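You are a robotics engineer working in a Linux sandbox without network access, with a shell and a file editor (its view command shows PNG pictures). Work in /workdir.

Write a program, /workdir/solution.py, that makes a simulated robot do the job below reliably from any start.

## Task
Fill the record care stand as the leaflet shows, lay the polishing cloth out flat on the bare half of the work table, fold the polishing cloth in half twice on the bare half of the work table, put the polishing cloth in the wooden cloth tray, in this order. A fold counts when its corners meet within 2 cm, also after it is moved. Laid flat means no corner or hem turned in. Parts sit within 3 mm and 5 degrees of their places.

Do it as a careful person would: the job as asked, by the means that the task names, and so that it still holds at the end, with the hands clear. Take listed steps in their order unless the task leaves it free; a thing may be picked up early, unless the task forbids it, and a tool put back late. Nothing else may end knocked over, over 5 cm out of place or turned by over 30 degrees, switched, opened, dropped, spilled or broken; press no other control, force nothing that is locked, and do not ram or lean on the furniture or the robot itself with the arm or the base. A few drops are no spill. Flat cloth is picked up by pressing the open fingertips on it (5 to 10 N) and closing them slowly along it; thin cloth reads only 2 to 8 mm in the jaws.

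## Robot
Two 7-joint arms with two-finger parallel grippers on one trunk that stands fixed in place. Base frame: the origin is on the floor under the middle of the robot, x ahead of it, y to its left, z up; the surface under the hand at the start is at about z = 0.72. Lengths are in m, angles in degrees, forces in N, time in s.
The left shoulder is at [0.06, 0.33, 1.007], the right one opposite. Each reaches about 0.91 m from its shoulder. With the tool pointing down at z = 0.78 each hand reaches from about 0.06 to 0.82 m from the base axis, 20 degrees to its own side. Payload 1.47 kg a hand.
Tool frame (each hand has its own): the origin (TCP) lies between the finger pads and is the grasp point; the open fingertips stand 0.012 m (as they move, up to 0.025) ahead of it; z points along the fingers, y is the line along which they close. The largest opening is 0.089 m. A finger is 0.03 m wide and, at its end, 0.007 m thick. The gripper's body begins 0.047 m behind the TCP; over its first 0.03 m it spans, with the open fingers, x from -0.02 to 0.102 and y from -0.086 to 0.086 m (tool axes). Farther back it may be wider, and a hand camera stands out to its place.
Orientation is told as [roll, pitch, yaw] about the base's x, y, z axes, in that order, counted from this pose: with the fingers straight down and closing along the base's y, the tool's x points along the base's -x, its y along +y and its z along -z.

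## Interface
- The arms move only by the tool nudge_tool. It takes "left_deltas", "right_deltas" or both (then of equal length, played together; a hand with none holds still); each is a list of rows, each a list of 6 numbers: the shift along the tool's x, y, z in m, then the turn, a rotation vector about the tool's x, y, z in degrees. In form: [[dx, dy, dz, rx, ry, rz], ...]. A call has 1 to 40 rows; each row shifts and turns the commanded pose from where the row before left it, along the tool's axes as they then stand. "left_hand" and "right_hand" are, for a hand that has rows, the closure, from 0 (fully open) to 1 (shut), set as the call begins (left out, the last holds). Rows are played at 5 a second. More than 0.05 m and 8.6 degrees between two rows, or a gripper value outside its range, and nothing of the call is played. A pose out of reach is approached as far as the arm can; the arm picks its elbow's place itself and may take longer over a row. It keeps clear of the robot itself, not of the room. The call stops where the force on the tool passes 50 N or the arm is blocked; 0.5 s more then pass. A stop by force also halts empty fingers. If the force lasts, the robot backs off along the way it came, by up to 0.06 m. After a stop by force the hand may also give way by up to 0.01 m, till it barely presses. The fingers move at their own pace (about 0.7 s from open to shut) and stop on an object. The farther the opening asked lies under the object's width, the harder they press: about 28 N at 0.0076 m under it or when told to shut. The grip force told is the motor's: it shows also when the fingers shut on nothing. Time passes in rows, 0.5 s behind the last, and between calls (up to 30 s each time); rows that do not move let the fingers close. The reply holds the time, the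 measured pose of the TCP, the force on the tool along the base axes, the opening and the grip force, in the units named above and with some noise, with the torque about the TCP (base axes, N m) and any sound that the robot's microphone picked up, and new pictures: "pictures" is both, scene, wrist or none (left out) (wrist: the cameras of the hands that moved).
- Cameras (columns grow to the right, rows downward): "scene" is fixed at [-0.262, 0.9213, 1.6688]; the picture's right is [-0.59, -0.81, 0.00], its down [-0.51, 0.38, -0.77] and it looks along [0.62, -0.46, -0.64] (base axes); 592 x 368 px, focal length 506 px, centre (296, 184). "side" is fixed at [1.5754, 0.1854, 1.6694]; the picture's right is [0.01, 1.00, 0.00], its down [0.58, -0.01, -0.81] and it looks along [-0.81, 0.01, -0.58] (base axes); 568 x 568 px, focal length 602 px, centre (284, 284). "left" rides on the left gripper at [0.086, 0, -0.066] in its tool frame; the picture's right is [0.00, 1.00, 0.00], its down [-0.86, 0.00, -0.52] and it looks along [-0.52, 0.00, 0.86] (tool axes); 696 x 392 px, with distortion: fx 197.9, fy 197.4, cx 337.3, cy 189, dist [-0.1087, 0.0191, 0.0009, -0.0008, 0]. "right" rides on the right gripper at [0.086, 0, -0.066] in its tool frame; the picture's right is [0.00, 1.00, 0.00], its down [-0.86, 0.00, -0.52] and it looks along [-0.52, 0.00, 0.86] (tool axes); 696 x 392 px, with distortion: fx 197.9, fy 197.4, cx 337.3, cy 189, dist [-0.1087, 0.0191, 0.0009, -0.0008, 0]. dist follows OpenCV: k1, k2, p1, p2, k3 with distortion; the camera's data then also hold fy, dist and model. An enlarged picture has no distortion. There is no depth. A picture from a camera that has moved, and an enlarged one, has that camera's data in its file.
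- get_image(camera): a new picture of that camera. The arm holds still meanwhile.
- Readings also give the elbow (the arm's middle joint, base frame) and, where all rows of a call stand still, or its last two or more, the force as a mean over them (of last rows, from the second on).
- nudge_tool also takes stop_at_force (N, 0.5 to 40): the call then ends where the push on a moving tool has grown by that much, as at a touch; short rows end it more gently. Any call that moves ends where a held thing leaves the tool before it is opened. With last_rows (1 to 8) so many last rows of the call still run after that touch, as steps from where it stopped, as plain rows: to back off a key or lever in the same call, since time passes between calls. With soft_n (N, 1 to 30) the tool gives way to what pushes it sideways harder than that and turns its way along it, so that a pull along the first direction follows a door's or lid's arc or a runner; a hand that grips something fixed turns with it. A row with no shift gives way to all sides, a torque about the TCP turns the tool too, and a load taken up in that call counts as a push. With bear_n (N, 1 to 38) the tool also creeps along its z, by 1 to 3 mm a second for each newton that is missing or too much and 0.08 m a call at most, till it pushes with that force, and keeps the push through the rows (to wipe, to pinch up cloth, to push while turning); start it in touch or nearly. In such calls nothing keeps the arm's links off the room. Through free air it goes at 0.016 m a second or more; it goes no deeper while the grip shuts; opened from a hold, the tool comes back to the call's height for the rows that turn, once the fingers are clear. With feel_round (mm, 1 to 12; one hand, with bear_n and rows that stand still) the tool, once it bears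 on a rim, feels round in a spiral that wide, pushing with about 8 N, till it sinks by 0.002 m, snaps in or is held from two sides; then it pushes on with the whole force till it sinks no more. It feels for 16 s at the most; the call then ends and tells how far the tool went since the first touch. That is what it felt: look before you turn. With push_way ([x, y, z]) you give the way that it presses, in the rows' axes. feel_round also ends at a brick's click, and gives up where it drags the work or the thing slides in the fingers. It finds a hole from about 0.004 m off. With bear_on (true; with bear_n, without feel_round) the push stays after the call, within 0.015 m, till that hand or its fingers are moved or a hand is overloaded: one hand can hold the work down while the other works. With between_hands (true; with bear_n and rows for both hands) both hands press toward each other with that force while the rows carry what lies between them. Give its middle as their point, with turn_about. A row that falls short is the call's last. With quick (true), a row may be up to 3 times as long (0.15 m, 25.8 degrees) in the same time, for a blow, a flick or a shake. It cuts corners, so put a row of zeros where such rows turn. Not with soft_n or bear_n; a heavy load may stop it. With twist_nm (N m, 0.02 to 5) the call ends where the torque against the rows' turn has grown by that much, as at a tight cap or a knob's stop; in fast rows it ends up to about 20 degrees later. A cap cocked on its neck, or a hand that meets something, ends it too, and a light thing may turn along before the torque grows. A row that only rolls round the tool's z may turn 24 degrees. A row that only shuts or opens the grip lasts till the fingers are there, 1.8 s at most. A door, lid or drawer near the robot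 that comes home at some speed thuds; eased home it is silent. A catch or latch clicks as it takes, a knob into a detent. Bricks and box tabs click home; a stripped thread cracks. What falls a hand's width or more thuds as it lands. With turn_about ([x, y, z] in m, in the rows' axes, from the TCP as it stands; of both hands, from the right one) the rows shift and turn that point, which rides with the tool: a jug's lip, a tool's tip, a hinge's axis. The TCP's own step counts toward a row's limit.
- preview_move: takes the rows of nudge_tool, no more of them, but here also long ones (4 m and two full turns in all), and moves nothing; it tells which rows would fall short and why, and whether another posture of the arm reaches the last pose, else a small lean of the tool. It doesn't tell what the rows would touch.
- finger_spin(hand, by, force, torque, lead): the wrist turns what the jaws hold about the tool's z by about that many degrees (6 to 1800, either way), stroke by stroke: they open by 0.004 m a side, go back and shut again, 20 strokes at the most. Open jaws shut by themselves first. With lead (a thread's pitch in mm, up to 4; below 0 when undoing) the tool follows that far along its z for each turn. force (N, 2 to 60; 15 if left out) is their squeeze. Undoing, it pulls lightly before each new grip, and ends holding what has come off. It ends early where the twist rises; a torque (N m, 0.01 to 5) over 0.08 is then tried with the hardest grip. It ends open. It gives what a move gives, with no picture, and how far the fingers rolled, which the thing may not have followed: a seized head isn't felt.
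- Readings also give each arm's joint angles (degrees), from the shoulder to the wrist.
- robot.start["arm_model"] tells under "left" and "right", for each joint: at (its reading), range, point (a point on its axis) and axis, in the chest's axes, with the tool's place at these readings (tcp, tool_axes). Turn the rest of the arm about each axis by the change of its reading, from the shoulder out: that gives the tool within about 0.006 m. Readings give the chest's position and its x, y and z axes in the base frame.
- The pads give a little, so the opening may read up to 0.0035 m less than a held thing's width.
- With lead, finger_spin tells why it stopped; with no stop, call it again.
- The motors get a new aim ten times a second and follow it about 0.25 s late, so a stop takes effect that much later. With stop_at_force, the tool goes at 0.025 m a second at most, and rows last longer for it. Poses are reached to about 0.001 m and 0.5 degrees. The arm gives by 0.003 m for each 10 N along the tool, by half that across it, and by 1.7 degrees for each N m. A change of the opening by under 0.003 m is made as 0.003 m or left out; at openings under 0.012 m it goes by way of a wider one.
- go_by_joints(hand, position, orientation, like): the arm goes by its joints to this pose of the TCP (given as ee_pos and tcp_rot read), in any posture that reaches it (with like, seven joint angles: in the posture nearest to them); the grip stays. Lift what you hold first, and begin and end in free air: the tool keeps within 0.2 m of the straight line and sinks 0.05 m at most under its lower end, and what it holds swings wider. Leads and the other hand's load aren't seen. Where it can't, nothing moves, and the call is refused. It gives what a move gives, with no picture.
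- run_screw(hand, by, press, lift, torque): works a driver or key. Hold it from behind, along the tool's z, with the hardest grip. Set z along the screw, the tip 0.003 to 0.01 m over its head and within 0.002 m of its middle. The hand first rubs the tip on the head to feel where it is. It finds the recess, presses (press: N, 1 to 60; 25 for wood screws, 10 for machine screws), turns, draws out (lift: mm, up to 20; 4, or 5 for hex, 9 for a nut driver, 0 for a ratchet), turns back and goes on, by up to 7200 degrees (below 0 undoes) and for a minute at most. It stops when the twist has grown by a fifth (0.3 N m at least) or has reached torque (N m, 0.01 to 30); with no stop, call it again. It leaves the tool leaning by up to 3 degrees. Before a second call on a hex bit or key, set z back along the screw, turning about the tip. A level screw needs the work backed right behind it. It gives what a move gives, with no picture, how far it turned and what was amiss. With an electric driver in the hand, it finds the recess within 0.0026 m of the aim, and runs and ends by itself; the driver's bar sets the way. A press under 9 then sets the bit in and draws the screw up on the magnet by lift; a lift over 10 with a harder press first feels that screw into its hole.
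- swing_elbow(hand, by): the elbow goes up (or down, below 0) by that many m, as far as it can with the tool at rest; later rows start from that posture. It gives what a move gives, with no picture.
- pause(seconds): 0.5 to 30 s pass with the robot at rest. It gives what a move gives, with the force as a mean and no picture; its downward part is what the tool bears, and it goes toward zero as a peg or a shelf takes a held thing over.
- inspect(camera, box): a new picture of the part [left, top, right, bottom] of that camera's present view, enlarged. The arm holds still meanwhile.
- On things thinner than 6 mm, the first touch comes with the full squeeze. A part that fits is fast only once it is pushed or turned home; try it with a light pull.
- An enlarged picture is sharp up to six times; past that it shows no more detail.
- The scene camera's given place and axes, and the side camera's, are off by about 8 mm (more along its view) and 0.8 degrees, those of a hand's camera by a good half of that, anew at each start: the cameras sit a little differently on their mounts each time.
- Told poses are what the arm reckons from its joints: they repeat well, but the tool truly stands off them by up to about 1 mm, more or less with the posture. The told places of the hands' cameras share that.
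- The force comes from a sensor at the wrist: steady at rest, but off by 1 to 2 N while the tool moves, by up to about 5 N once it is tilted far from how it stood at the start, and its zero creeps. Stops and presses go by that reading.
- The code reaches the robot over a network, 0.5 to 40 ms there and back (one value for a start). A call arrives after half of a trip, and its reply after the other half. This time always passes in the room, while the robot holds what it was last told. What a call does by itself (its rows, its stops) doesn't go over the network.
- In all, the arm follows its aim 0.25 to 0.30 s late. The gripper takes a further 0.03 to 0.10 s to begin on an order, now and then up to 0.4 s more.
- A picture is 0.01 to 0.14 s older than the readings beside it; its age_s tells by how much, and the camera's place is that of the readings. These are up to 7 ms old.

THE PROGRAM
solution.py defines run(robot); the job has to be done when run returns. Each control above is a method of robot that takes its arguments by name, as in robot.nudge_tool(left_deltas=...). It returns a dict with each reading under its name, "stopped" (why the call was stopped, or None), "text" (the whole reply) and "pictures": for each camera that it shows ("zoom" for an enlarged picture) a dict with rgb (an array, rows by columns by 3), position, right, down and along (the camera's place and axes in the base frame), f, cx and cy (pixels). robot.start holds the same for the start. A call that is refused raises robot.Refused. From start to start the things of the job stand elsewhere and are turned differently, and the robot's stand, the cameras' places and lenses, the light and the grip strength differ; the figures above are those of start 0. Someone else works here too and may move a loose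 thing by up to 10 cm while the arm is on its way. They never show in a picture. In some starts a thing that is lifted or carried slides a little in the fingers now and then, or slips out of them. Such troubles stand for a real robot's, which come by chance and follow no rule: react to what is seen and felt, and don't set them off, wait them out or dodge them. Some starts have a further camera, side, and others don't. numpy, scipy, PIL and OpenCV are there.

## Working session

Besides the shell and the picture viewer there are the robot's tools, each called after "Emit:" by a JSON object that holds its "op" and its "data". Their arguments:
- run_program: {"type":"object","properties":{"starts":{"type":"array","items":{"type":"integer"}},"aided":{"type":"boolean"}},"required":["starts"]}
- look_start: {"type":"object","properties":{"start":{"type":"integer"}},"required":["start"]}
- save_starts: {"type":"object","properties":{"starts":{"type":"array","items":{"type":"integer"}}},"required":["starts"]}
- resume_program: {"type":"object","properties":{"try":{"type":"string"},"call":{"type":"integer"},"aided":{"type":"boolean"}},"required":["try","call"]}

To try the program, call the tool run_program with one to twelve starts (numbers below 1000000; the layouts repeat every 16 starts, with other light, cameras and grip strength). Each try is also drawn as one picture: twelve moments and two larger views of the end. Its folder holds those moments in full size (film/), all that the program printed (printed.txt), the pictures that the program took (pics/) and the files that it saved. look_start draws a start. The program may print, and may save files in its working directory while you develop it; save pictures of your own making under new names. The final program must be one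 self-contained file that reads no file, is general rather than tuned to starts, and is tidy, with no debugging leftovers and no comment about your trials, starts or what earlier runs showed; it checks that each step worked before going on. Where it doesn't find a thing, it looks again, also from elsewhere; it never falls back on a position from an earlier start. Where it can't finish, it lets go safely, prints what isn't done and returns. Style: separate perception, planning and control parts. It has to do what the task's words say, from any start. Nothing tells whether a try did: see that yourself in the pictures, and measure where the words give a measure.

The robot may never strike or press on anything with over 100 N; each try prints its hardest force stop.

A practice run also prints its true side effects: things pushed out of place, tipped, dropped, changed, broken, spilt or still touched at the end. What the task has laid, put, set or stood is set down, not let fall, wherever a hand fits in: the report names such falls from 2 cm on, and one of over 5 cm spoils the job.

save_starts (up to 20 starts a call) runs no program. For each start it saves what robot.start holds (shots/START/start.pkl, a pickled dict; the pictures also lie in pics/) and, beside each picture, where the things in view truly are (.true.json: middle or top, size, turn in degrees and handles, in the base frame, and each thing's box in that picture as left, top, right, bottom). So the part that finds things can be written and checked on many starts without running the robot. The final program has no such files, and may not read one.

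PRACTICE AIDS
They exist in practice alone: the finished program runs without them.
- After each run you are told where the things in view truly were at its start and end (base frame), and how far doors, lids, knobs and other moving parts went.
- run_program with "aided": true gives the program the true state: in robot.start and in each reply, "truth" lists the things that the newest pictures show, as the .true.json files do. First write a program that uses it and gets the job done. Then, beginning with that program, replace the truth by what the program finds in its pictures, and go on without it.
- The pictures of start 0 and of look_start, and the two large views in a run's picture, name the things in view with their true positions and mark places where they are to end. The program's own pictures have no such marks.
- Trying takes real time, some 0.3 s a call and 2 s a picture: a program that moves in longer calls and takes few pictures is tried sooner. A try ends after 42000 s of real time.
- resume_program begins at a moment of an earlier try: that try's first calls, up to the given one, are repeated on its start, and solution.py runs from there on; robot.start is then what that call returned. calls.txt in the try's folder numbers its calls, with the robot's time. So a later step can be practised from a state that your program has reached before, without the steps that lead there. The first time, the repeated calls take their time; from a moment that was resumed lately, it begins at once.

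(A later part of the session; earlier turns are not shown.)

View /workdir/v/a.png

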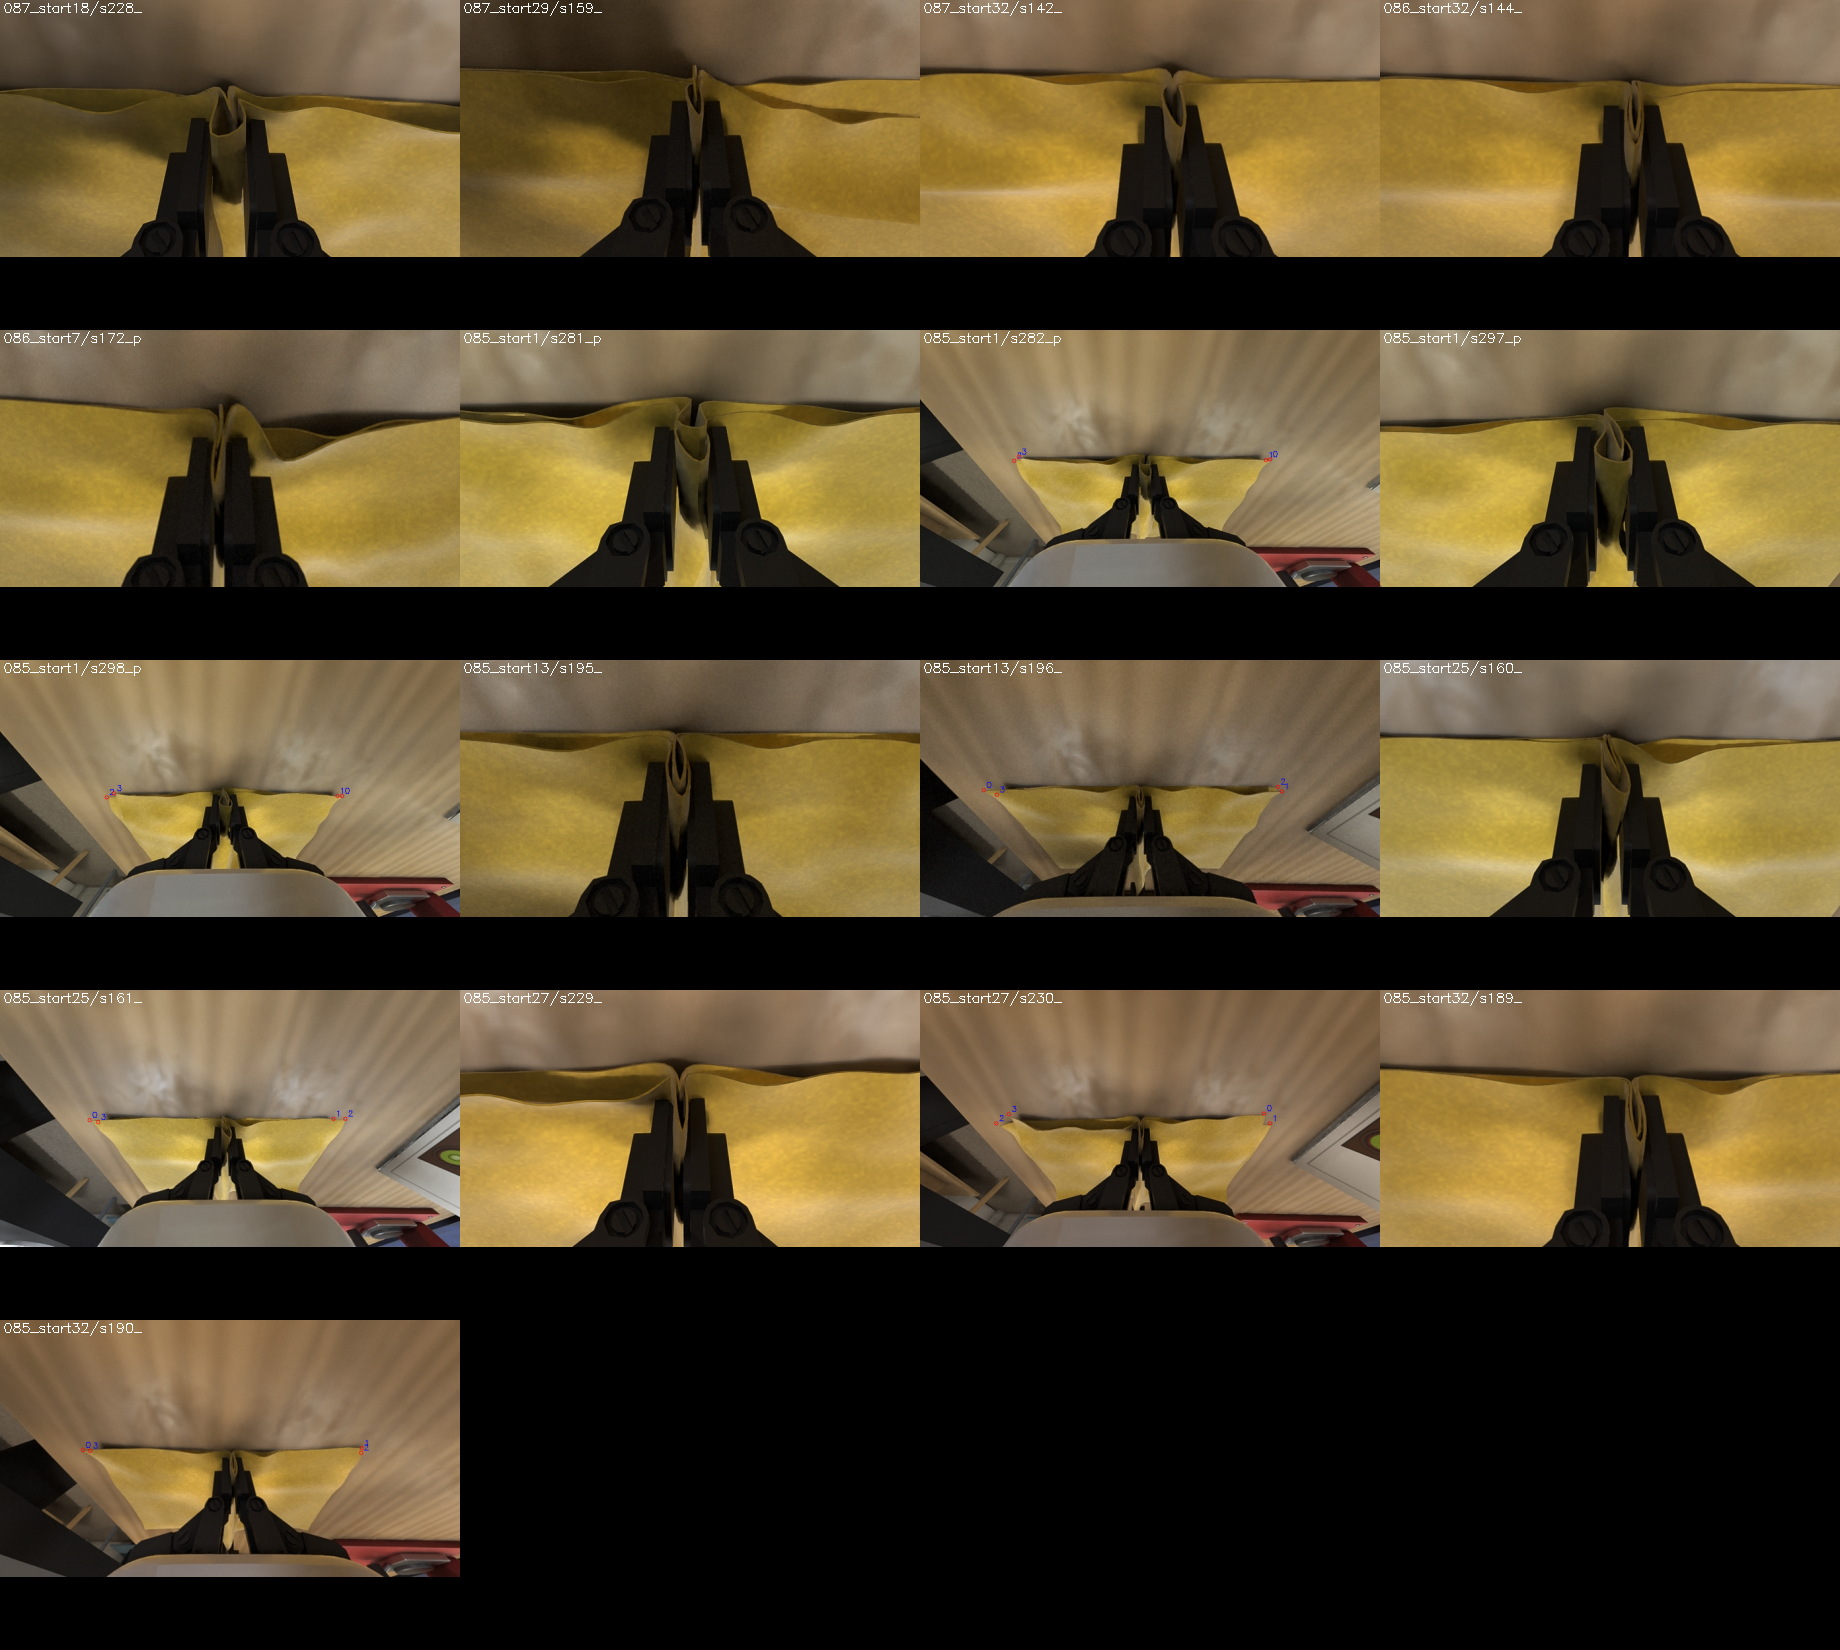

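```bash
cd /workdir && for d in runs/06[1-9]_* runs/07[0-9]_* runs/084_*; do echo "== $d"; grep -E "TRUE|GAPS|bear_n" $d/log.txt | sed -E "s/F\[[^]]*\]//g; s/\[ *-?[0-9.]+ +-?[0-9.]+ +-?[0-9.]+ *\] gap/gap/g; s/nudge [0-9]+ //; s/'(left|right)_hand': [0-9.]+, //g" | awk '/TRUE/{print; n=0; next} {h=$0; sub(/^.*\} /,"",h); k=substr(h,1,1); if(k!=p||n==0){ if(last) print "   ..", last; print "  ", $0}; p=k; n=1; last=h}' | cut -c1-150 | head -12; done 2>/dev/null | head -190
```

```text
== runs/061_start8
234.7   TRUE [[22, 49, 6], [331, 67, 2], [332, 68, 1], [21, 50, 1]] open 0.51 top 7 sides [  5.2 309.5   1.7 311.5]
234.7   TRUE [[22, 49, 6], [331, 67, 2], [332, 68, 1], [21, 50, 1]] open 0.51 top 7 sides [  5.2 309.5   1.7 311.5]
   248.0 #5 {'bear_n': 10} r [554.9  69.7 744.5] gap 46.8 g2  
   .. r [556.1  71.  745.7] gap 36.4 g1  
   252.6 #8 {'bear_n': 10} l [550.2 183.3 744.6] gap 44.8 g3  r [556.4  71.  745.6] gap 36.8 g1  
258.4   TRUE [[39, 51, 7], [317, 68, 2], [318, 69, 1], [39, 53, 2]] open 0.46 top 18 sides [  5.4 278.5   1.7 279.4]
262.4   TRUE [[-54, 60, 15], [-36, 50, 12], [-40, 63, 10], [-51, 60, 13]] open 0.05 top 169 sides [ 3.6 20.8 13.7 11.8]
266.4   TRUE [[17, 58, 7], [20, 60, 1], [18, 61, 2], [17, 59, 3]] open 0.24 top 22 sides [4.1 7.  2.4 2.4]
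288.2   TRUE [[21, 56, 7], [19, 59, 1], [17, 61, 2], [17, 56, 4]] open 0.26 top 13 sides [5.  7.  3.  5.4]
== runs/062_start8
234.7   TRUE [[22, 49, 6], [331, 67, 2], [332, 68, 1], [21, 50, 1]] open 0.51 top 7 sides [  5.2 309.5   1.7 311.5]
234.7   TRUE [[22, 49, 6], [331, 67, 2], [332, 68, 1], [21, 50, 1]] open 0.51 top 7 sides [  5.2 309.5   1.7 311.5]
   248.0 #5 {'bear_n': 10} r [551.1  69.  744.7] gap 46.8 g2  
   .. r [553.5  69.1 745.8] gap 35.1 g2  
   252.3 #8 {'bear_n': 10} l [545.1 182.7 744.5] gap 45.6 g1  r [553.3  69.  745.9] gap 35.1 g2  
260.3   TRUE [[42, 53, 6], [316, 66, 2], [318, 67, 1], [40, 53, 2]] open 0.46 top 21 sides [  4.5 274.3   2.4 278.3]
264.3   TRUE [[-58, 59, 19], [-33, 56, 19], [-33, 68, 15], [-49, 46, -1]] open 0.08 top 172 sides [25.5 25.2 12.6 31.6]
268.3   TRUE [[20, 57, 6], [20, 60, 1], [19, 61, 2], [4, 43, 10]] open 0.25 top 22 sides [21.6  5.8  1.7 24.8]
290.2   TRUE [[18, 56, 6], [17, 58, 1], [16, 59, 2], [1, 41, 9]] open 0.27 top 18 sides [22.9  5.5  1.7 24.5]
== runs/063_start8
215.6   TRUE [[20, -155, 6], [19, 158, 2], [18, 159, 1], [18, -155, 1]] open 0.51 top 6 sides [  5.4 313.    1.7 314. ]
215.6   TRUE [[20, -155, 6], [19, 158, 2], [18, 159, 1], [18, -155, 1]] open 0.51 top 6 sides [  5.4 313.    1.7 314. ]
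   224.7 #4 {'bear_n': 10} l [525.5 147.5 744.2] gap 46.3 g1  
225.9   TRUE [[23, -153, 6], [25, 156, 2], [25, 157, 1], [22, -153, 2]] open 0.5 top 7 sides [  4.1 309.    1.4 310. ]
   .. l [527.1 146.8 745.3] gap 37.2 g2  
   232.6 #10 {'bear_n': 10} l [468.8 147.6 744.3] gap 46.1 g2  
239.9   TRUE [[28, -141, 8], [28, 141, 2], [28, 156, 1], [26, -149, 6]] open 0.46 top 21 sides [  8.5 282.1  15.  305.1]
242.8   TRUE [[36, -20, 10], [41, 8, 7], [84, 93, 1], [75, -82, 9]] open 0.19 top 170 sides [ 73.3  28.6  95.4 175.4]
247.4   TRUE [[-56, 37, 14], [-44, 25, 10], [76, -34, 1], [-24, -77, -68]] open 0.17 top 174 sides [144.   17.4 134.  128.9]
251.6   TRUE [[36, 60, 2], [20, 23, 2], [77, -9, 1], [-25, -70, -19]] open 0.26 top 45 sides [145.1  40.3  65.4 120.5]
259.6   TRUE [[36, 60, 2], [20, 23, 2], [77, -9, 1], [-26, -70, -20]] open 0.26 top 46 sides [145.7  40.3  65.4 121.5]
== runs/064_start8
215.6   TRUE [[20, -155, 6], [19, 158, 2], [18, 159, 1], [18, -155, 1]] open 0.51 top 6 sides [  5.4 313.    1.7 314. ]
215.6   TRUE [[20, -155, 6], [19, 158, 2], [18, 159, 1], [18, -155, 1]] open 0.51 top 6 sides [  5.4 313.    1.7 314. ]
   224.7 #4 {'bear_n': 10} l [526.1 142.9 744.3] gap 46.3 g1  
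226.1   TRUE [[24, -153, 6], [24, 156, 2], [24, 157, 1], [22, -153, 2]] open 0.5 top 8 sides [  4.5 309.    1.4 310. ]
   .. l [527.  143.3 745.3] gap 37.2 g2  
   232.7 #10 {'bear_n': 10} l [468.6 143.9 744.3] gap 46.1 g2  
238.5   TRUE [[28, -141, 7], [28, 141, 2], [28, 153, 1], [26, -151, 7]] open 0.46 top 23 sides [ 10.2 282.   12.  304.1]
241.3   TRUE [[34, -26, 11], [37, 3, 8], [79, 93, 1], [73, -88, 9]] open 0.2 top 171 sides [ 73.3  29.3  99.6 181.3]
245.9   TRUE [[-67, 37, 16], [-49, 36, 14], [57, -35, 1], [-52, -70, -70]] open 0.16 top 174 sides [138.1  18.1 128.2 134.7]
250.1   TRUE [[33, 59, 3], [27, 51, 2], [-27, -98, -59], [-55, -89, -8]] open 0.33 top 31 sides [172.5  10.  169.8  58.9]
257.9   TRUE [[32, 59, 3], [27, 52, 2], [-23, -97, -61], [-55, -89, -10]] open 0.33 top 32 sides [172.2   8.7 169.3  60.7]
== runs/065_start8
244.1   TRUE [[22, 49, 6], [331, 67, 2], [332, 68, 1], [21, 50, 1]] open 0.51 top 7 sides [  5.2 309.5   1.7 311.5]
244.1   TRUE [[22, 49, 6], [331, 67, 2], [332, 68, 1], [21, 50, 1]] open 0.51 top 7 sides [  5.2 309.5   1.7 311.5]
   248.6 #4 {'bear_n': 10} l [549.9 183.6 744.4] gap 46.1 g1  r [555.4  70.3 745.1] gap 43.5 g2  
259.4   TRUE [[163, 62, 24], [179, 47, 20], [207, 22, 1], [140, 5, 1]] open 0.09 top 177 sides [64.8 22.3 42.1 68.9]
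== runs/066_start8
244.1   TRUE [[22, 49, 6], [331, 67, 2], [332, 68, 1], [21, 50, 1]] open 0.51 top 7 sides [  5.2 309.5   1.7 311.5]
244.1   TRUE [[22, 49, 6], [331, 67, 2], [332, 68, 1], [21, 50, 1]] open 0.51 top 7 sides [  5.2 309.5   1.7 311.5]
   248.9 #4 {'bear_n': 16} l [548.  183.  743.9] gap 46.8 g3  r [554.5  71.  744.2] gap 46.8 g4  
257.5   TRUE [[162, 59, 21], [164, 47, 20], [204, 23, 1], [141, 13, 1]] open 0.09 top 176 sides [53.5 12.2 50.4 63.6]
== runs/067_start8
244.1   TRUE [[22, 49, 6], [331, 67, 2], [332, 68, 1], [21, 50, 1]] open 0.51 top 7 sides [  5.2 309.5   1.7 311.5]
244.1   TRUE [[22, 49, 6], [331, 67, 2], [332, 68, 1], [21, 50, 1]] open 0.51 top 7 sides [  5.2 309.5   1.7 311.5]
   248.6 #4 {'bear_n': 16} l [554.  183.2 743.8] gap 47.2 g3  r [560.2  71.2 744.3] gap 46.8 g2  
257.2   TRUE [[170, 61, 23], [197, 51, 21], [204, 39, 1], [150, 12, 1]] open 0.08 top 177 sides [57.3 28.9 24.4 60.4]
== runs/068_start8
244.1   TRUE [[22, 49, 6], [331, 67, 2], [332, 68, 1], [21, 50, 1]] open 0.51 top 7 sides [  5.2 309.5   1.7 311.5]
244.1   TRUE [[22, 49, 6], [331, 67, 2], [332, 68, 1], [21, 50, 1]] open 0.51 top 7 sides [  5.2 309.5   1.7 311.5]
   248.6 #4 {'bear_n': 10} l [553.2 183.9 744.2] gap 46.3 g2  r [558.2  69.5 744.7] gap 46.8 g2  
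257.6   TRUE [[173, 63, 19], [191, 51, 15], [189, 64, 13], [177, 62, 16]] open 0.05 top 172 sides [ 5.1 22.  13.3 12.5]
== runs/069_start8
244.1   TRUE [[22, 49, 6], [331, 67, 2], [332, 68, 1], [21, 50, 1]] open 0.51 top 7 sides [  5.2 309.5   1.7 311.5]
244.1   TRUE [[22, 49, 6], [331, 67, 2], [332, 68, 1], [21, 50, 1]] open 0.51 top 7 sides [  5.2 309.5   1.7 311.5]
   248.7 #4 {'bear_n': 15} l [551.2 183.2 743.9] gap 46.8 g3  r [557.2  71.2 744.2] gap 46.8 g2  
253.5   TRUE [[44, 54, 6], [321, 64, 1], [329, 63, 1], [42, 54, 2]] open 0.46 top 20 sides [  4.5 277.2   8.1 287.1]
   .. l [551.6 182.9 746.1] gap 12.5 g2  r [557.3  73.  746.3] gap 11.2 g3  
   254.8 #15 {'bear_n': 15} l [551.5 183.3 745.7] gap 3.6 g6  r [556.4  72.6 746.1] gap 3.6 g8  
254.8   TRUE [[47, 57, 5], [319, 65, 1], [329, 63, 1], [42, 54, 3]] open 0.45 top 20 sides [  6.2 272.1  10.2 287.1]
257.4   TRUE [[159, 63, 16], [184, 41, 11], [225, 27, 1], [136, 12, 1]] open 0.1 top 168 sides [57.  33.7 44.5 90.1]
257.4   TRUE [[163, 64, 16], [184, 41, 11], [225, 27, 1], [136, 12, 1]] open 0.1 top 168 sides [59.6 31.5 44.5 90.1]
== runs/070_start8
244.1   TRUE [[22, 49, 6], [331, 67, 2], [332, 68, 1], [21, 50, 1]] open 0.51 top 7 sides [  5.2 309.5   1.7 311.5]
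244.1   TRUE [[22, 49, 6], [331, 67, 2], [332, 68, 1], [21, 50, 1]] open 0.51 top 7 sides [  5.2 309.5   1.7 311.5]
   248.6 #4 {'bear_n': 15} l [548.2 183.  744. ] gap 46.8 g3  r [554.6  70.7 744.4] gap 46.3 g2  
253.3   TRUE [[43, 55, 6], [319, 68, 2], [322, 68, 1], [41, 55, 2]] open 0.46 top 21 sides [  4.5 276.3   3.2 281.3]
   .. l [549.3 183.4 746.3] gap 12.0 g0  r [554.4  72.5 746.6] gap 12.7 g2  
   254.6 #15 {'bear_n': 15} l [549.8 183.4 746. ] gap 3.6 g5  r [555.   72.2 746.2] gap 4.1 g9  
254.6   TRUE [[43, 55, 6], [319, 68, 2], [322, 68, 1], [41, 55, 2]] open 0.46 top 21 sides [  4.5 276.3   3.2 281.3]
257.3   TRUE [[159, 63, 14], [171, 50, 10], [211, 41, 1], [141, 21, 1]] open 0.1 top 166 sides [46.6 18.1 42.  72.5]
257.3   TRUE [[160, 63, 14], [171, 50, 10], [211, 41, 1], [141, 21, 1]] open 0.1 top 166 sides [47.  17.5 42.  72.5]
== runs/071_start8
244.1   TRUE [[22, 49, 6], [331, 67, 2], [332, 68, 1], [21, 50, 1]] open 0.51 top 7 sides [  5.2 309.5   1.7 311.5]
244.1   TRUE [[22, 49, 6], [331, 67, 2], [332, 68, 1], [21, 50, 1]] open 0.51 top 7 sides [  5.2 309.5   1.7 311.5]
   249.0 #4 {'bear_n': 10} l [546.8 183.4 744.7] gap 44.0 g2  r [552.8  69.6 744.7] gap 46.8 g2  
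256.0   TRUE [[42, 54, 6], [317, 66, 2], [320, 66, 1], [40, 54, 2]] open 0.46 top 20 sides [  4.5 275.2   3.2 280.2]
   .. l [547.8 183.2 746.2] gap 10.8 g2  r [553.3  70.9 746.5] gap 12.5 g0  
   257.2 #16 {'bear_n': 10} l [548.  183.1 745.7] gap 2.4 g6  r [554.   70.7 746.1] gap 4.1 g9  
257.2   TRUE [[41, 53, 6], [317, 66, 2], [320, 66, 1], [40, 54, 2]] open 0.46 top 21 sides [  4.2 276.3   3.2 280.2]
   .. l [548.  183.1 745.7] gap 2.4 g6  r [554.   70.7 746.1] gap 4.1 g9  
   258.5 #19 {'bear_n': 10} l [547.7 182.9 745.7] gap 30.4 g0  r [553.3  70.8 745.9] gap 30.4 g0  
262.5   TRUE [[40, 53, 6], [317, 65, 1], [324, 64, 1], [38, 52, 2]] open 0.46 top 21 sides [  4.6 277.3   7.1 286.2]
265.1   TRUE [[167, 62, 17], [175, 48, 14], [213, 30, 1], [146, 19, 1]] open 0.09 top 171 sides [50.5 16.4 44.  67.9]
265.1   TRUE [[167, 62, 17], [173, 47, 14], [213, 30, 1], [146, 19, 1]] open 0.09 top 171 sides [50.5 16.4 45.4 67.9]
== runs/072_start8
244.1   TRUE [[22, 49, 6], [331, 67, 2], [332, 68, 1], [21, 50, 1]] open 0.51 top 7 sides [  5.2 309.5   1.7 311.5]
244.1   TRUE [[22, 49, 6], [331, 67, 2], [332, 68, 1], [21, 50, 1]] open 0.51 top 7 sides [  5.2 309.5   1.7 311.5]
   248.6 #4 {'bear_n': 10} l [550.3 183.4 743.4] gap 51.9 g5  r [555.6  69.4 744.7] gap 46.8 g1  
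257.9   TRUE [[39, 55, 6], [319, 67, 2], [321, 68, 1], [39, 56, 2]] open 0.47 top 17 sides [  4.1 280.2   2.4 282.2]
   .. l [549.4 183.9 746.5] gap 18.1 g1  r [555.4  69.9 746.6] gap 18.8 g0  
   259.1 #18 {'bear_n': 3} l [549.  183.7 746.7] gap 5.6 g3  r [554.3  69.2 746.3] gap 3.6 g10  
259.1   TRUE [[40, 53, 6], [313, 67, 2], [318, 67, 1], [39, 53, 2]] open 0.46 top 20 sides [  4.1 273.3   5.1 279.3]
261.8   TRUE [[160, 57, 23], [195, 52, 22], [192, 63, 18], [157, 44, 17]] open 0.08 top 176 sides [14.6 35.4 12.1 39.8]
261.8   TRUE [[163, 56, 23], [194, 52, 22], [190, 63, 18], [159, 44, 17]] open 0.07 top 176 sides [14.  31.3 12.4 36.4]
== runs/073_start8
244.1   TRUE [[22, 49, 6], [331, 67, 2], [332, 68, 1], [21, 50, 1]] open 0.51 top 7 sides [  5.2 309.5   1.7 311.5]
244.1   TRUE [[22, 49, 6], [331, 67, 2], [332, 68, 1], [21, 50, 1]] open 0.51 top 7 sides [  5.2 309.5   1.7 311.5]
   248.6 #3 {'bear_n': 8} l [549.  183.9 736.6] gap 80.4 g3  r [555.1  69.6 737. ] gap 79.9 g2  
253.2   TRUE [[35, 53, 7], [324, 68, 2], [326, 69, 1], [35, 54, 2]] open 0.48 top 18 sides [  5.1 289.4   2.4 291.3]
   .. l [550.4 183.4 742.1] gap 60.1 g2  r [557.3  71.  742.3] gap 60.8 g3  
   254.5 #11 {'bear_n': 8} l [550.2 183.4 743.8] gap 50.8 g2  r [557.4  70.9 744.1] gap 49.6 g2  
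255.6   TRUE [[44, 52, 7], [314, 67, 2], [316, 68, 1], [44, 54, 2]] open 0.44 top 21 sides [  5.4 270.4   2.4 272.3]
   .. l [550.4 183.8 745.3] gap 39.6 g2  r [556.6  71.  745.4] gap 40.0 g1  
   257.3 #15 {'bear_n': 8} l [550.1 183.7 746. ] gap 30.0 g2  r [556.   71.  746.2] gap 29.3 g1  
258.4   TRUE [[55, 54, 7], [302, 68, 2], [305, 70, 1], [55, 55, 2]] open 0.41 top 31 sides [  5.1 247.4   3.7 250.4]
   .. l [550.4 183.6 746.3] gap 18.1 g1  r [556.5  70.6 746.5] gap 19.6 g0  
   259.7 #19 {'bear_n': 8} l [549.8 183.8 746. ] gap 3.2 g13  r [555.8  70.9 746.3] gap 4.1 g18  
== runs/074_start8
244.1   TRUE [[22, 49, 6], [331, 67, 2], [332, 68, 1], [21, 50, 1]] open 0.51 top 7 sides [  5.2 309.5   1.7 311.5]
244.1   TRUE [[22, 49, 6], [331, 67, 2], [332, 68, 1], [21, 50, 1]] open 0.51 top 7 sides [  5.2 309.5   1.7 311.5]
   248.6 #3 {'bear_n': 8} l [546.1 183.7 736.5] gap 80.8 g3  r [552.7  69.6 736.4] gap 81.6 g5  
250.9   TRUE [[34, 48, 7], [325, 65, 2], [327, 65, 1], [33, 49, 2]] open 0.47 top 23 sides [  5.2 291.5   2.2 294.4]
   .. l [547.2 183.6 741.9] gap 61.2 g3  r [553.6  70.8 742.5] gap 58.8 g3  
   252.2 #9 {'bear_n': 8} l [548.2 183.4 743.9] gap 49.6 g2  r [552.5  70.8 744.2] gap 49.1 g2  
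253.4   TRUE [[44, 49, 7], [316, 63, 2], [318, 64, 1], [44, 50, 2]] open 0.43 top 29 sides [  5.1 272.4   2.4 274.3]
   .. l [548.1 183.1 745.4] gap 40.5 g2  r [554.   70.3 745.1] gap 40.0 g2  
   254.6 #13 {'bear_n': 8} l [547.4 183.4 746.2] gap 29.3 g0  r [553.6  70.5 746.4] gap 28.0 g1  
255.8   TRUE [[54, 49, 7], [305, 61, 2], [307, 62, 1], [54, 51, 2]] open 0.39 top 32 sides [  5.4 251.3   2.4 253.2]
   .. l [547.6 183.2 746.5] gap 19.6 g1  r [553.5  70.5 746.6] gap 16.8 g2  
   257.0 #17 {'bear_n': 8} l [547.6 183.8 746.1] gap 3.2 g28  r [553.   70.8 746.5] gap 7.6 g22  
== runs/075_start8
244.1   TRUE [[22, 49, 6], [331, 67, 2], [332, 68, 1], [21, 50, 1]] open 0.51 top 7 sides [  5.2 309.5   1.7 311.5]
244.1   TRUE [[22, 49, 6], [331, 67, 2], [332, 68, 1], [21, 50, 1]] open 0.51 top 7 sides [  5.2 309.5   1.7 311.5]
   248.6 #3 {'bear_n': 8} l [552.1 184.3 736.7] gap 80.4 g3  r [557.9  70.1 737.2] gap 79.9 g3  
252.1   TRUE [[36, 50, 7], [327, 62, 2], [328, 63, 1], [35, 51, 2]] open 0.46 top 20 sides [  5.2 291.3   1.7 293.2]
   .. l [554.4 183.7 742.4] gap 59.2 g2  r [558.9  71.5 742.8] gap 58.0 g3  
   253.4 #10 {'bear_n': 8} l [554.1 183.4 744. ] gap 50.4 g3  r [559.3  71.9 744.4] gap 48.4 g2  
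254.5   TRUE [[45, 50, 7], [316, 64, 2], [317, 64, 1], [45, 51, 2]] open 0.43 top 31 sides [  5.1 271.4   1.4 272.3]
   .. l [554.1 183.8 745.2] gap 38.4 g2  r [559.8  71.1 745.4] gap 39.2 g2  
   255.8 #14 {'bear_n': 8} l [553.9 183.7 746. ] gap 28.8 g1  r [558.3  71.4 746.3] gap 29.5 g1  
256.9   TRUE [[54, 51, 7], [306, 63, 2], [307, 63, 1], [54, 52, 2]] open 0.4 top 32 sides [  5.1 252.3   1.4 253.2]
   .. l [553.  184.1 746.4] gap 19.2 g1  r [558.5  70.5 746.5] gap 20.0 g1  
   258.8 #18 {'bear_n': 8} l [552.1 184.1 745.8] gap 3.6 g28  r [558.7  71.  746.4] gap 10.8 g28  
== runs/076_start8
244.1   TRUE [[22, 49, 6], [331, 67, 2], [332, 68, 1], [21, 50, 1]] open 0.51 top 7 sides [  5.2 309.5   1.7 311.5]
244.1   TRUE [[22, 49, 6], [331, 67, 2], [332, 68, 1], [21, 50, 1]] open 0.51 top 7 sides [  5.2 309.5   1.7 311.5]
   248.1 #3 {'bear_n': 10} r [555.3  69.3 744.6] gap 46.8 g1  
254.3   TRUE [[28, 36, 6], [332, 55, 2], [333, 56, 1], [27, 37, 1]] open 0.48 top 16 sides [  5.2 304.6   1.7 306.5]
255.6   TRUE [[28, 36, 6], [330, 54, 2], [331, 54, 1], [28, 37, 1]] open 0.48 top 17 sides [  5.1 302.5   1.4 303.4]
257.4   TRUE [[31, 34, 6], [330, 54, 2], [331, 54, 1], [30, 35, 2]] open 0.47 top 35 sides [  4.2 299.6   1.4 301.5]
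   .. r [556.5  70.5 746. ] gap 4.1 g7  
   260.2 #18 {'bear_n': 6} l [550.7 184.2 742.4] gap 58.8 g2  
263.7   TRUE [[32, 35, 6], [330, 53, 2], [331, 54, 1], [31, 35, 2]] open 0.47 top 35 sides [  4.1 298.5   1.7 300.5]
   .. l [551.  184.1 742.4] gap 58.8 g1  
   264.9 #24 {'bear_n': 6} l [551.4 183.6 744.2] gap 48.0 g1  
266.3   TRUE [[43, 42, 6], [321, 59, 2], [322, 59, 1], [42, 43, 2]] open 0.45 top 35 sides [  4.2 278.5   1.4 280.4]
== runs/077_start8
236.6   TRUE [[22, 49, 6], [331, 67, 2], [332, 68, 1], [21, 50, 1]] open 0.51 top 7 sides [  5. 309.   2. 311.] MEET 311
== runs/078_start8
236.6   TRUE [[22, 49, 6], [331, 67, 2], [332, 68, 1], [21, 50, 1]] open 0.51 top 7 sides [  5. 309.   2. 311.] MEET 311
   251.2 #9 {'bear_n': 10} r [554.   70.4 744.7] gap 46.8 g1  
   .. r [554.9  71.3 746.2] gap 2.8 g28  
   262.5   GAPS ridge [46.3, 2.8]
   .. 262.5   GAPS ridge [46.3, 2.8]
   266.9 #17 {'bear_n': 6} l [549.9 186.3 741.3] gap 64.8 g1  
   .. l [550.8 185.7 746. ] gap 4.8 g5  
   278.0   GAPS pinched [4.8, 2.8]
278.0   TRUE [[59, 60, 5], [300, 69, 2], [303, 70, 1], [58, 60, 1]] open 0.41 top 33 sides [  4. 241.   3. 245.] MEET 245
   .. 278.0   GAPS pinched [4.8, 2.8]
   282.0   GAPS hang [4.8, 2.8]
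282.0   TRUE [[-54, 51, 23], [-38, 48, 18], [-41, 53, 18], [-51, 51, 21]] open 0.05 top 181 sides [ 4. 17.  6. 11.] MEET 17
== runs/079_start8
   338.9 #2 {'bear_n': 5} r [521.4 -29.7 746.2] gap 32.1 g0  
339.8   TRUE [[233, -29, 8], [230, -27, 1], [233, -26, 2], [233, -27, 4]] open 0.26 top 15 sides [4. 8. 3. 2.] MEET 8
   .. r [521.4 -29.5 746. ] gap 32.1 g0  
   341.1 #5 {'bear_n': 5} r [521.8 -28.1 746.2] gap 20.4 g1  
341.1   TRUE [[232, -32, 8], [229, -30, 1], [232, -29, 2], [233, -31, 4]] open 0.26 top 15 sides [4. 8. 3. 3.] MEET 8
   .. r [521.8 -28.1 746.2] gap 20.4 g1  
   342.4 #7 {'bear_n': 5} r [522.5 -29.2 746.3] gap 3.2 g28  
342.4   TRUE [[231, -37, 8], [229, -35, 1], [231, -35, 2], [232, -36, 4]] open 0.25 top 19 sides [4. 8. 2. 2.] MEET 8
   .. r [522.5 -29.2 746.3] gap 3.2 g28  
   342.4   GAPS 3.2 [ 152.8 -173.8    1.9]
345.3   TRUE [[226, -122, 7], [223, -120, 1], [226, -120, 2], [226, -121, 3]] open 0.23 top 57 sides [4. 7. 3. 1.] MEET 7
345.3   TRUE [[226, -122, 7], [223, -120, 1], [226, -120, 2], [226, -121, 3]] open 0.23 top 57 sides [4. 7. 3. 1.] MEET 7
== runs/084_start29
224.7   TRUE [[12, 27, 7], [321, 32, 17], [326, 42, 1], [15, 24, 6]] open 0.5 top 17 sides [  4. 309.  20. 312.] MEET 314
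   239.8 #6 {'bear_n': 15} r [498.  -65.9 744.5] gap 45.6 g4  
```

```bash
cd /workdir && cat src/d_cloth.py && cat oc.py && sed -n '/def loosen/,/def stretch/p' src/i_cloth.py && sed -n '/class Rig/,$p' src/g_control.py
```

```text
# ======================================================================================
# Perception: the table's edge, the tray and the cloth
# ======================================================================================

def find_table_edge(view, board):
    """A frame on the table's near edge beside the board, with its x into the table, or None."""
    plan = Plan(Pose(at_height(board.world([-0.15, -0.3, 0]), TABLE_Z), board.axes), 0.3, 0.002)
    wood = plan.of(view, 2 * view.tones[..., 0] - view.tones[..., 2])
    known = ndimage.binary_erosion(plan.known(view), iterations=3)
    rise = known * ndimage.gaussian_filter(wood, (1, 2), order=(1, 0))
    rows, columns = np.arange(len(rise)), np.flatnonzero(known.sum(axis=0) > 60)[::3]
    if len(columns) < 30:
        return None
    slopes = np.arange(-0.3, 0.301, 0.01)
    lines = np.round(rows[:, None, None] + slopes[:, None] * (columns - len(rise) // 2)).astype(int)
    merits = np.percentile(rise[np.clip(lines, 0, len(rise) - 1), columns], 40, axis=-1)
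    if merits.max() < 0.03:
        return None
    near = np.clip(lines[np.unravel_index(merits.argmax(), merits.shape)] + np.arange(-2, 3)[:, None], 0, len(rise) - 1)
    weights = np.maximum(rise[near, columns], 0) ** 2
    points = plan.cells[near, columns]
    slope, offset = np.polyfit(points[..., 1].ravel(), points[..., 0].ravel(), 1, w=np.sqrt(weights).ravel())
    return plan.frame.carrying(Pose([offset, 0, 0], about_up(-np.degrees(np.arctan(slope)))))


def fit_tray(view, guess):
    """The tray as the view shows it near a guess, or None."""
    guesses = [Body(TRAY, guess.at, guess.axes @ about_up(turn)) for turn in range(-5, 6)]
    return locate([view], guesses, 0.014, (), 0.35)


def find_tray(view, edge):
    """The tray, as a dark square on the table, or None."""
    plan = Plan(edge.carrying(Pose([0.42, -0.25, 0.012])), 0.5, 0.005)
    redness = view.tones[..., 0] - 1.5 * view.tones[..., 1]
    pose = find_pattern(view, redness, plan, lambda deep, wide, _: (deep < 0.113) & (wide < 0.113))
    return pose and fit_tray(view, pose)


def yellowness(view):
    """How yellow each pixel is, in a measure by which wood and all greys are alike."""
    red, green, blue = np.moveaxis(np.log(cv2.GaussianBlur(view.rgb, (0, 0), 1.0) + 4.0), -1, 0)
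    return (green - blue) + 2 * (green - red)


class Outline:
    """What all the views show as covered by the cloth, about some middle and at its height, in the bench's frame."""

    def __init__(self, views, bench, middle):
        self.middle = at_height(middle, 0)
        self.plan = Plan(bench.carrying(Pose(middle)), 0.42, 0.0012)
        seen, bare, self.least_tint = False, False, np.inf
        for view in views:
            tint, known = self.plan.of(view, yellowness(view)), self.plan.known(view)
            if known.any():
                self.least_tint = np.percentile(tint[known], 25) + 0.22
                seen, bare = seen | known, bare | (known & (tint < self.least_tint))
        covered = np.broadcast_to(seen & ~bare, self.plan.cells.shape[:2]).astype(np.uint8)
        covered = cv2.morphologyEx(covered, cv2.MORPH_CLOSE, np.ones((3, 3), np.uint8))
        contours = cv2.findContours(covered, cv2.RETR_EXTERNAL, cv2.CHAIN_APPROX_NONE)[0]
        contour = max(contours, key=cv2.contourArea, default=np.zeros((1, 1, 2), np.int32))
        inside = cv2.drawContours(np.zeros_like(covered), [contour], 0, 1, cv2.FILLED)
        self.area = float(inside.sum()) * self.plan.step ** 2
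        self.centre = self.middle + (self.plan.cells[inside > 0].mean(axis=0) if self.area else 0)
        self.gaps = self.plan.step * (cv2.distanceTransform(1 - inside, cv2.DIST_L2, 5) - cv2.distanceTransform(inside, cv2.DIST_L2, 5))
        self.points = self.evenly_spaced(self.middle + self.plan.cells[contour[:, 0, 1], contour[:, 0, 0]])
        ahead = np.roll(self.points, -5, axis=0) - np.roll(self.points, 5, axis=0)
        self.normals = unit(np.cross(ahead, UP))
        if ((self.points - self.centre) * self.normals).sum() < 0:
            self.points, self.normals = self.points[::-1], -self.normals[::-1]

    @staticmethod
    def evenly_spaced(points):
        """Points 1 mm apart along a closed line."""
        points = ndimage.gaussian_filter1d(points, 1.0, axis=0, mode="wrap")
        lengths = np.r_[0, np.cumsum(np.linalg.norm(np.diff(points, axis=0), axis=1))]
        return np.c_[tuple(np.interp(np.arange(0, lengths[-1] + 1e-4, 0.001), lengths, values) for values in points.T)]

    def gap(self, points):
        """How far each point lies outside the outline; below zero inside it."""
        cells = (np.atleast_2d(points) - self.middle - self.plan.cells[0, 0]) / self.plan.step
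        return ndimage.map_coordinates(self.gaps, cells[:, :2].T, order=1, mode="nearest")

    def disagreement(self, view, margin=0.015):
        """The area that a later view shows as covered in a band outside the outline, or as bare well inside it."""
        covered = self.plan.of(view, yellowness(view)) > self.least_tint
        wrong = self.plan.known(view) & np.where(covered, np.abs(self.gaps - 2 * margin) < margin, self.gaps < -margin)
        return float(ndimage.binary_opening(wrong, iterations=3).sum()) * self.plan.step ** 2

    def later_length(self, view, line):
        """How long a later view shows the cloth to be along the x of a frame in the base frame."""
        plan = Plan(line.shifted(UP * 0.004), 0.2, 0.001)
        covered = plan.known(view) & (plan.of(view, yellowness(view)) > self.least_tint)
        places = plan.cells[covered[:, np.abs(plan.cells[0, :, 1]) < 0.008].mean(axis=1) > 0.5, 0, 0]
        return float(np.ptp(places)) if len(places) else 0.0

    def straight_side(self, facing):
        """The longest straight stretch that faces about along a heading: its middle as a frame with x inward, and its length."""
        best, side = self.points[:0], Pose(self.centre, about_up(facing + 180))
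        for yaw in facing + 180 + np.arange(-44, 45, 2):
            points = self.points[self.normals @ about_up(yaw)[:, 0] < -0.87]
            depths = points @ about_up(yaw)[:, 0]
            for depth in depths[::8]:
                if (np.abs(depths - depth) < 0.008).sum() > len(best):
                    best, side = points[np.abs(depths - depth) < 0.008], Pose(self.centre, about_up(yaw))
        if len(best) < 20:
            return side, 0.0
        deep, along, _ = side.local(best).T
        slope, offset = np.polyfit(along, deep, 1)
        middle = (along.min() + along.max()) / 2
        return side.carrying(Pose([offset + slope * middle, middle, 0], about_up(-np.degrees(np.arctan(slope))))), np.ptp(along) + 0.006

    def spikes(self, arm=25):
        """The outline's outward corners, the sharpest first: each as its place, the way inward and its angle."""
        before, after = (unit(np.roll(self.points, shift, axis=0) - self.points) for shift in (arm, -arm))
        angles = np.degrees(np.arctan2(np.cross(after, before)[:, 2], (after * before).sum(axis=1))) % 360
        sharpest = np.flatnonzero((angles == ndimage.minimum_filter1d(angles, 2 * arm + 1, mode="wrap")) & (angles < 140))
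        return [(self.points[k], unit(before[k] + after[k]), angles[k]) for k in sharpest[np.argsort(angles[sharpest])]]

    def corners(self, arm=70, tip=20):
        """The outline's square corners that have straight sides, each as a frame with x and y along those sides."""
        found = []
        for point, _, _ in self.spikes():
            run = np.roll(self.points, -np.linalg.norm(self.points - point, axis=1).argmin(), axis=0)
            after, before = run[tip:arm], run[-arm:-tip]
            if len(run) < 4 * arm:
                break
            axes = about_up(heading(unit(after[-1] - after[0]) + np.cross(unit(before[0] - before[-1]), UP)))
            across = [(before @ axes)[:, 0], (after @ axes)[:, 1]]
            corner = Pose(axes @ [across[0].mean(), across[1].mean(), 0], axes)
            if max(map(np.ptp, across)) < 0.008 and apart(corner.at, point) < 0.02:
                found.append(corner)
        return found


def fit_oblong(outline, size, facing=0.0):
    """The pose of an oblong of this size (along its x and y) that has as much of the outline on its sides as can be.
    Its x lies within 45 degrees of the heading facing."""
    half, best, most = np.array(size) / 2, None, -np.inf
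    places = np.arange(-0.1, 0.1001, 0.002)[:, None]
    for yaw in facing + np.arange(-45, 45, 1.5):
        axes = about_up(yaw)
        points, normals = (outline.points[::4] - outline.centre) @ axes, outline.normals[::4] @ axes
        shift, merit = np.zeros(3), 0.0
        for k in (0, 1):
            facing = np.where(np.abs(normals[:, k]) > 0.96, np.sign(normals[:, k]), np.nan)
            merits = (np.abs(points[:, k] - places - facing * half[k]) < 0.004).sum(axis=1)
            merits = merits - 0.5 * (np.abs(points[:, k] - places) > half[k] + 0.008).sum(axis=1)
            shift[k], merit = places[merits.argmax(), 0], merit + merits.max()
        if merit > most:
            best, most = Pose(outline.centre + axes @ shift, axes), merit

    def residuals(change):
        pose = best.carrying(Pose([*change[:2], 0], about_up(change[2])))
        misses = np.abs(pose.local(outline.points)[:, :2]) - half
        return misses.max(axis=1), np.ones(len(misses))

    for scale in (0.003, 0.002):
        change = solve(lambda change: (residuals(change)[0] / scale, residuals(change)[1]), np.array([0.005, 0.005, 2.0]), 1.0)
        best = best.carrying(Pose([*change[:2], 0], about_up(change[2])))
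    return best
# offline outlines: states(run) -> list of (start, call, kind, Outline, true corners, open)
from lib import *
def bench_of(s):
    d=pickle.load(open('cache/bench%d.pkl'%s,'rb')); return Pose(d[2],d[3])
def load(run,s,n):
    v,T=loadview(f'runs/{run}_start{s}/v{n:03d}.pkl'); fr=bench_of(s); o=Outline([v],fr,BENCH_MIDDLE+UP*0.0015); o.view=v
    c=T['polishing cloth']; o.true=fr.local(np.array(c['own_corners'])); o.open=c['lies_open']; o.frame=fr; o.name=f'{s}:{n}'; return o
def listing(run,kind):
    import re
    return [(int(re.search(r'start(\d+)',f).group(1)),int(re.search(r'/s(\d+)_',f).group(1))) for f in sorted(glob.glob(f'runs/{run}_start*/s*_{kind}.png'))]
def pic(o,dots=(),lines=(),k=0.55,text=''):
    im=o.plan.of(o.view,o.view.rgb)[...,::-1].astype(np.uint8)[::-1,::-1].copy(); n=len(im)-1
    U=lambda p:tuple(n-int(round(x)) for x in ((np.asarray(p)-o.middle-o.plan.cells[0,0])/o.plan.step)[1::-1])
    for p in dots: cv2.drawMarker(im,U(p),(255,255,0),cv2.MARKER_CROSS,11,2)
    for a,b in lines: cv2.line(im,U(a),U(b),(0,0,255),3)
    for i,p in enumerate(o.true): cv2.circle(im,U(p),4,(255,0,0),2)
    im=cv2.resize(im[170:-180,120:-120],None,fx=k,fy=k,interpolation=cv2.INTER_AREA); cv2.putText(im,o.name+' '+text,(3,11),0,.4,(255,255,255),1); return im
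    def loosen(self, outline):
        """Lifts the top layer by its middle, so that folds fall open, and lays the cloth out again."""
        self.take_by([(middle_grip(outline, self.bench.tray_lane()), CREASE_OPENING)], 0.02, 6)
        self.lay_out()
        self.tangles = 0

    def stretch(self, stance=None):
class Rig:
    """The robot, with its latest readings. Poses are in the base frame."""

    def __init__(self, robot):
        self.robot = robot
        self.readings = dict(robot.start)
        self.lenses = robot.start["pictures"]
        self.cameras = {name: Camera() for name in self.lenses}

    def call(self, control, **arguments):
        reply = getattr(self.robot, control)(**arguments)
        self.readings.update(reply)
        return reply

    def pose(self, side):
        return Pose(self.readings[f"{side}_ee_pos"], tool_axes(*self.readings[f"{side}_tcp_rot"]))

    def gap(self, side):
        return self.readings[f"{side}_finger_gap"]

    def grip(self, side):
        return self.readings[f"{side}_grip_force"]

    def hand(self, side, whole=True):
        return Body(hand_shape(self.gap(side), whole), self.pose(side).at, self.pose(side).axes)

    def force(self, side):
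        return np.array(self.readings[f"{side}_wrist_force"])

    def torque(self, side):
        """The torque on the tool, about its own axes."""
        return np.array(self.readings[f"{side}_wrist_torque"]) @ self.pose(side).axes

    def move(self, paths, speed=0.2, gaps=None, rest=2, **options):
        """Moves each hand of paths through its waypoints (as many for each), starting and ending gently.
        gaps are openings to take as the move begins. Returns why the move was stopped, or None."""
        tracks = {side: [self.pose(side), *path] for side, path in paths.items()}
        legs = np.max([[max(np.linalg.norm(b.at - a.at) * 5 / speed, np.linalg.norm(a.turn_to(b)) / 7.5) + 1e-6
                        for a, b in zip(track, track[1:])] for track in tracks.values()], axis=0)
        marks = np.r_[0, np.cumsum(legs)]
        count = int(np.ceil(marks[-1])) + (2 if marks[-1] > 1 else 0)
        paces = np.minimum(np.minimum(np.arange(count) + 1, count - np.arange(count)) / 3, 1)
        places = np.interp(np.cumsum(paces) / paces.sum() * marks[-1], marks, np.arange(len(marks)))
        rows = {}
        for side, track in tracks.items():
            legs_reached = np.minimum(places.astype(int), len(track) - 2)
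            poses = [track[0], *(track[leg].toward(track[leg + 1], place - leg) for leg, place in zip(legs_reached, places))]
            rows[side] = [[*map(float, a.local(b.at)), *map(float, a.turn_to(b))] for a, b in zip(poses, poses[1:])]
        stopped = self.play({side: rows[side] + [[0.0] * 6] * rest for side in rows}, gaps, **options)
        if not stopped and any(np.linalg.norm(self.pose(side).at - path[-1].at) > 0.02 for side, path in paths.items()):
            return "the arm fell short of its goal"
        return stopped

    def play(self, rows, gaps=None, **options):
        closures = {f"{side}_hand": float(np.clip(1 - gap / WIDEST_GAP, 0, 1)) for side, gap in (gaps or {}).items()}
        for first in range(0, len(next(iter(rows.values()))), 40):
            deltas = {f"{side}_deltas": side_rows[first:first + 40] for side, side_rows in rows.items()}
            stopped = self.call("nudge_tool", **deltas, **closures, **options)["stopped"]
            if stopped:
                return stopped
            closures = {}
        return None

    def hold(self, sides, rows=2, gap=None, **options):
        """Keeps the hands still for some rows, while their fingers go to the opening gap if one is given."""
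        return self.play({side: [[0.0] * 6] * rows for side in sides}, None if gap is None else dict.fromkeys(sides, gap), **options)

    def settle(self, side, goal):
        """Takes out what is left sideways between the hand and a goal that it has nearly reached."""
        for _ in range(3):
            if apart(self.pose(side).at, goal.at) < 0.0006:
                break
            self.move({side: [goal]}, speed=0.05, rest=1)

    def take_posture(self, side, position, yaw):
        """Goes by the joints to a pose in free air, with the elbow up and the last joint on its outer side."""
        joints = [0, 0, 0, 90, 0, 90, -135]
        self.call("go_by_joints", hand=side, position=position, orientation=[0, 0, yaw], like=joints)

    def look(self, name, points=None):
        """A view from a camera, enlarged to the given points, or of all that it sees."""
        lens = self.lenses[name]
        size = np.array(lens["rgb"].shape[1::-1])
        low, high = np.zeros(2), size
        if points is not None:
            camera = (self.pose(name).carrying(HAND_CAMERA) if name in SIDES
                      else Pose(lens["position"], np.c_[lens["right"], lens["down"], lens["along"]]))
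            seen = camera.local(points)
            pixels = seen[:, :2] / np.maximum(seen[:, 2:], 0.02)
            squared = np.minimum((pixels ** 2).sum(axis=1, keepdims=True), 4.0)
            k1, k2 = lens.get("dist", (0, 0))[:2]
            pixels = np.clip(pixels * (1 + k1 * squared + k2 * squared ** 2) * lens["f"] + [lens["cx"], lens["cy"]], 0, size)
            half = size / 2 * np.clip((np.ptp(pixels, axis=0) / size).max(), 0.17, 1.0)
            middle = np.clip((pixels.min(axis=0) + pixels.max(axis=0)) / 2, half, size - half)
            low, high = middle - half, middle + half
        picture = self.call("inspect", camera=name, box=[int(round(edge)) for edge in (*low, *high)])["pictures"]["zoom"]
        return View(picture, self.cameras[name], [self.hand(side, side != name) for side in SIDES])
```

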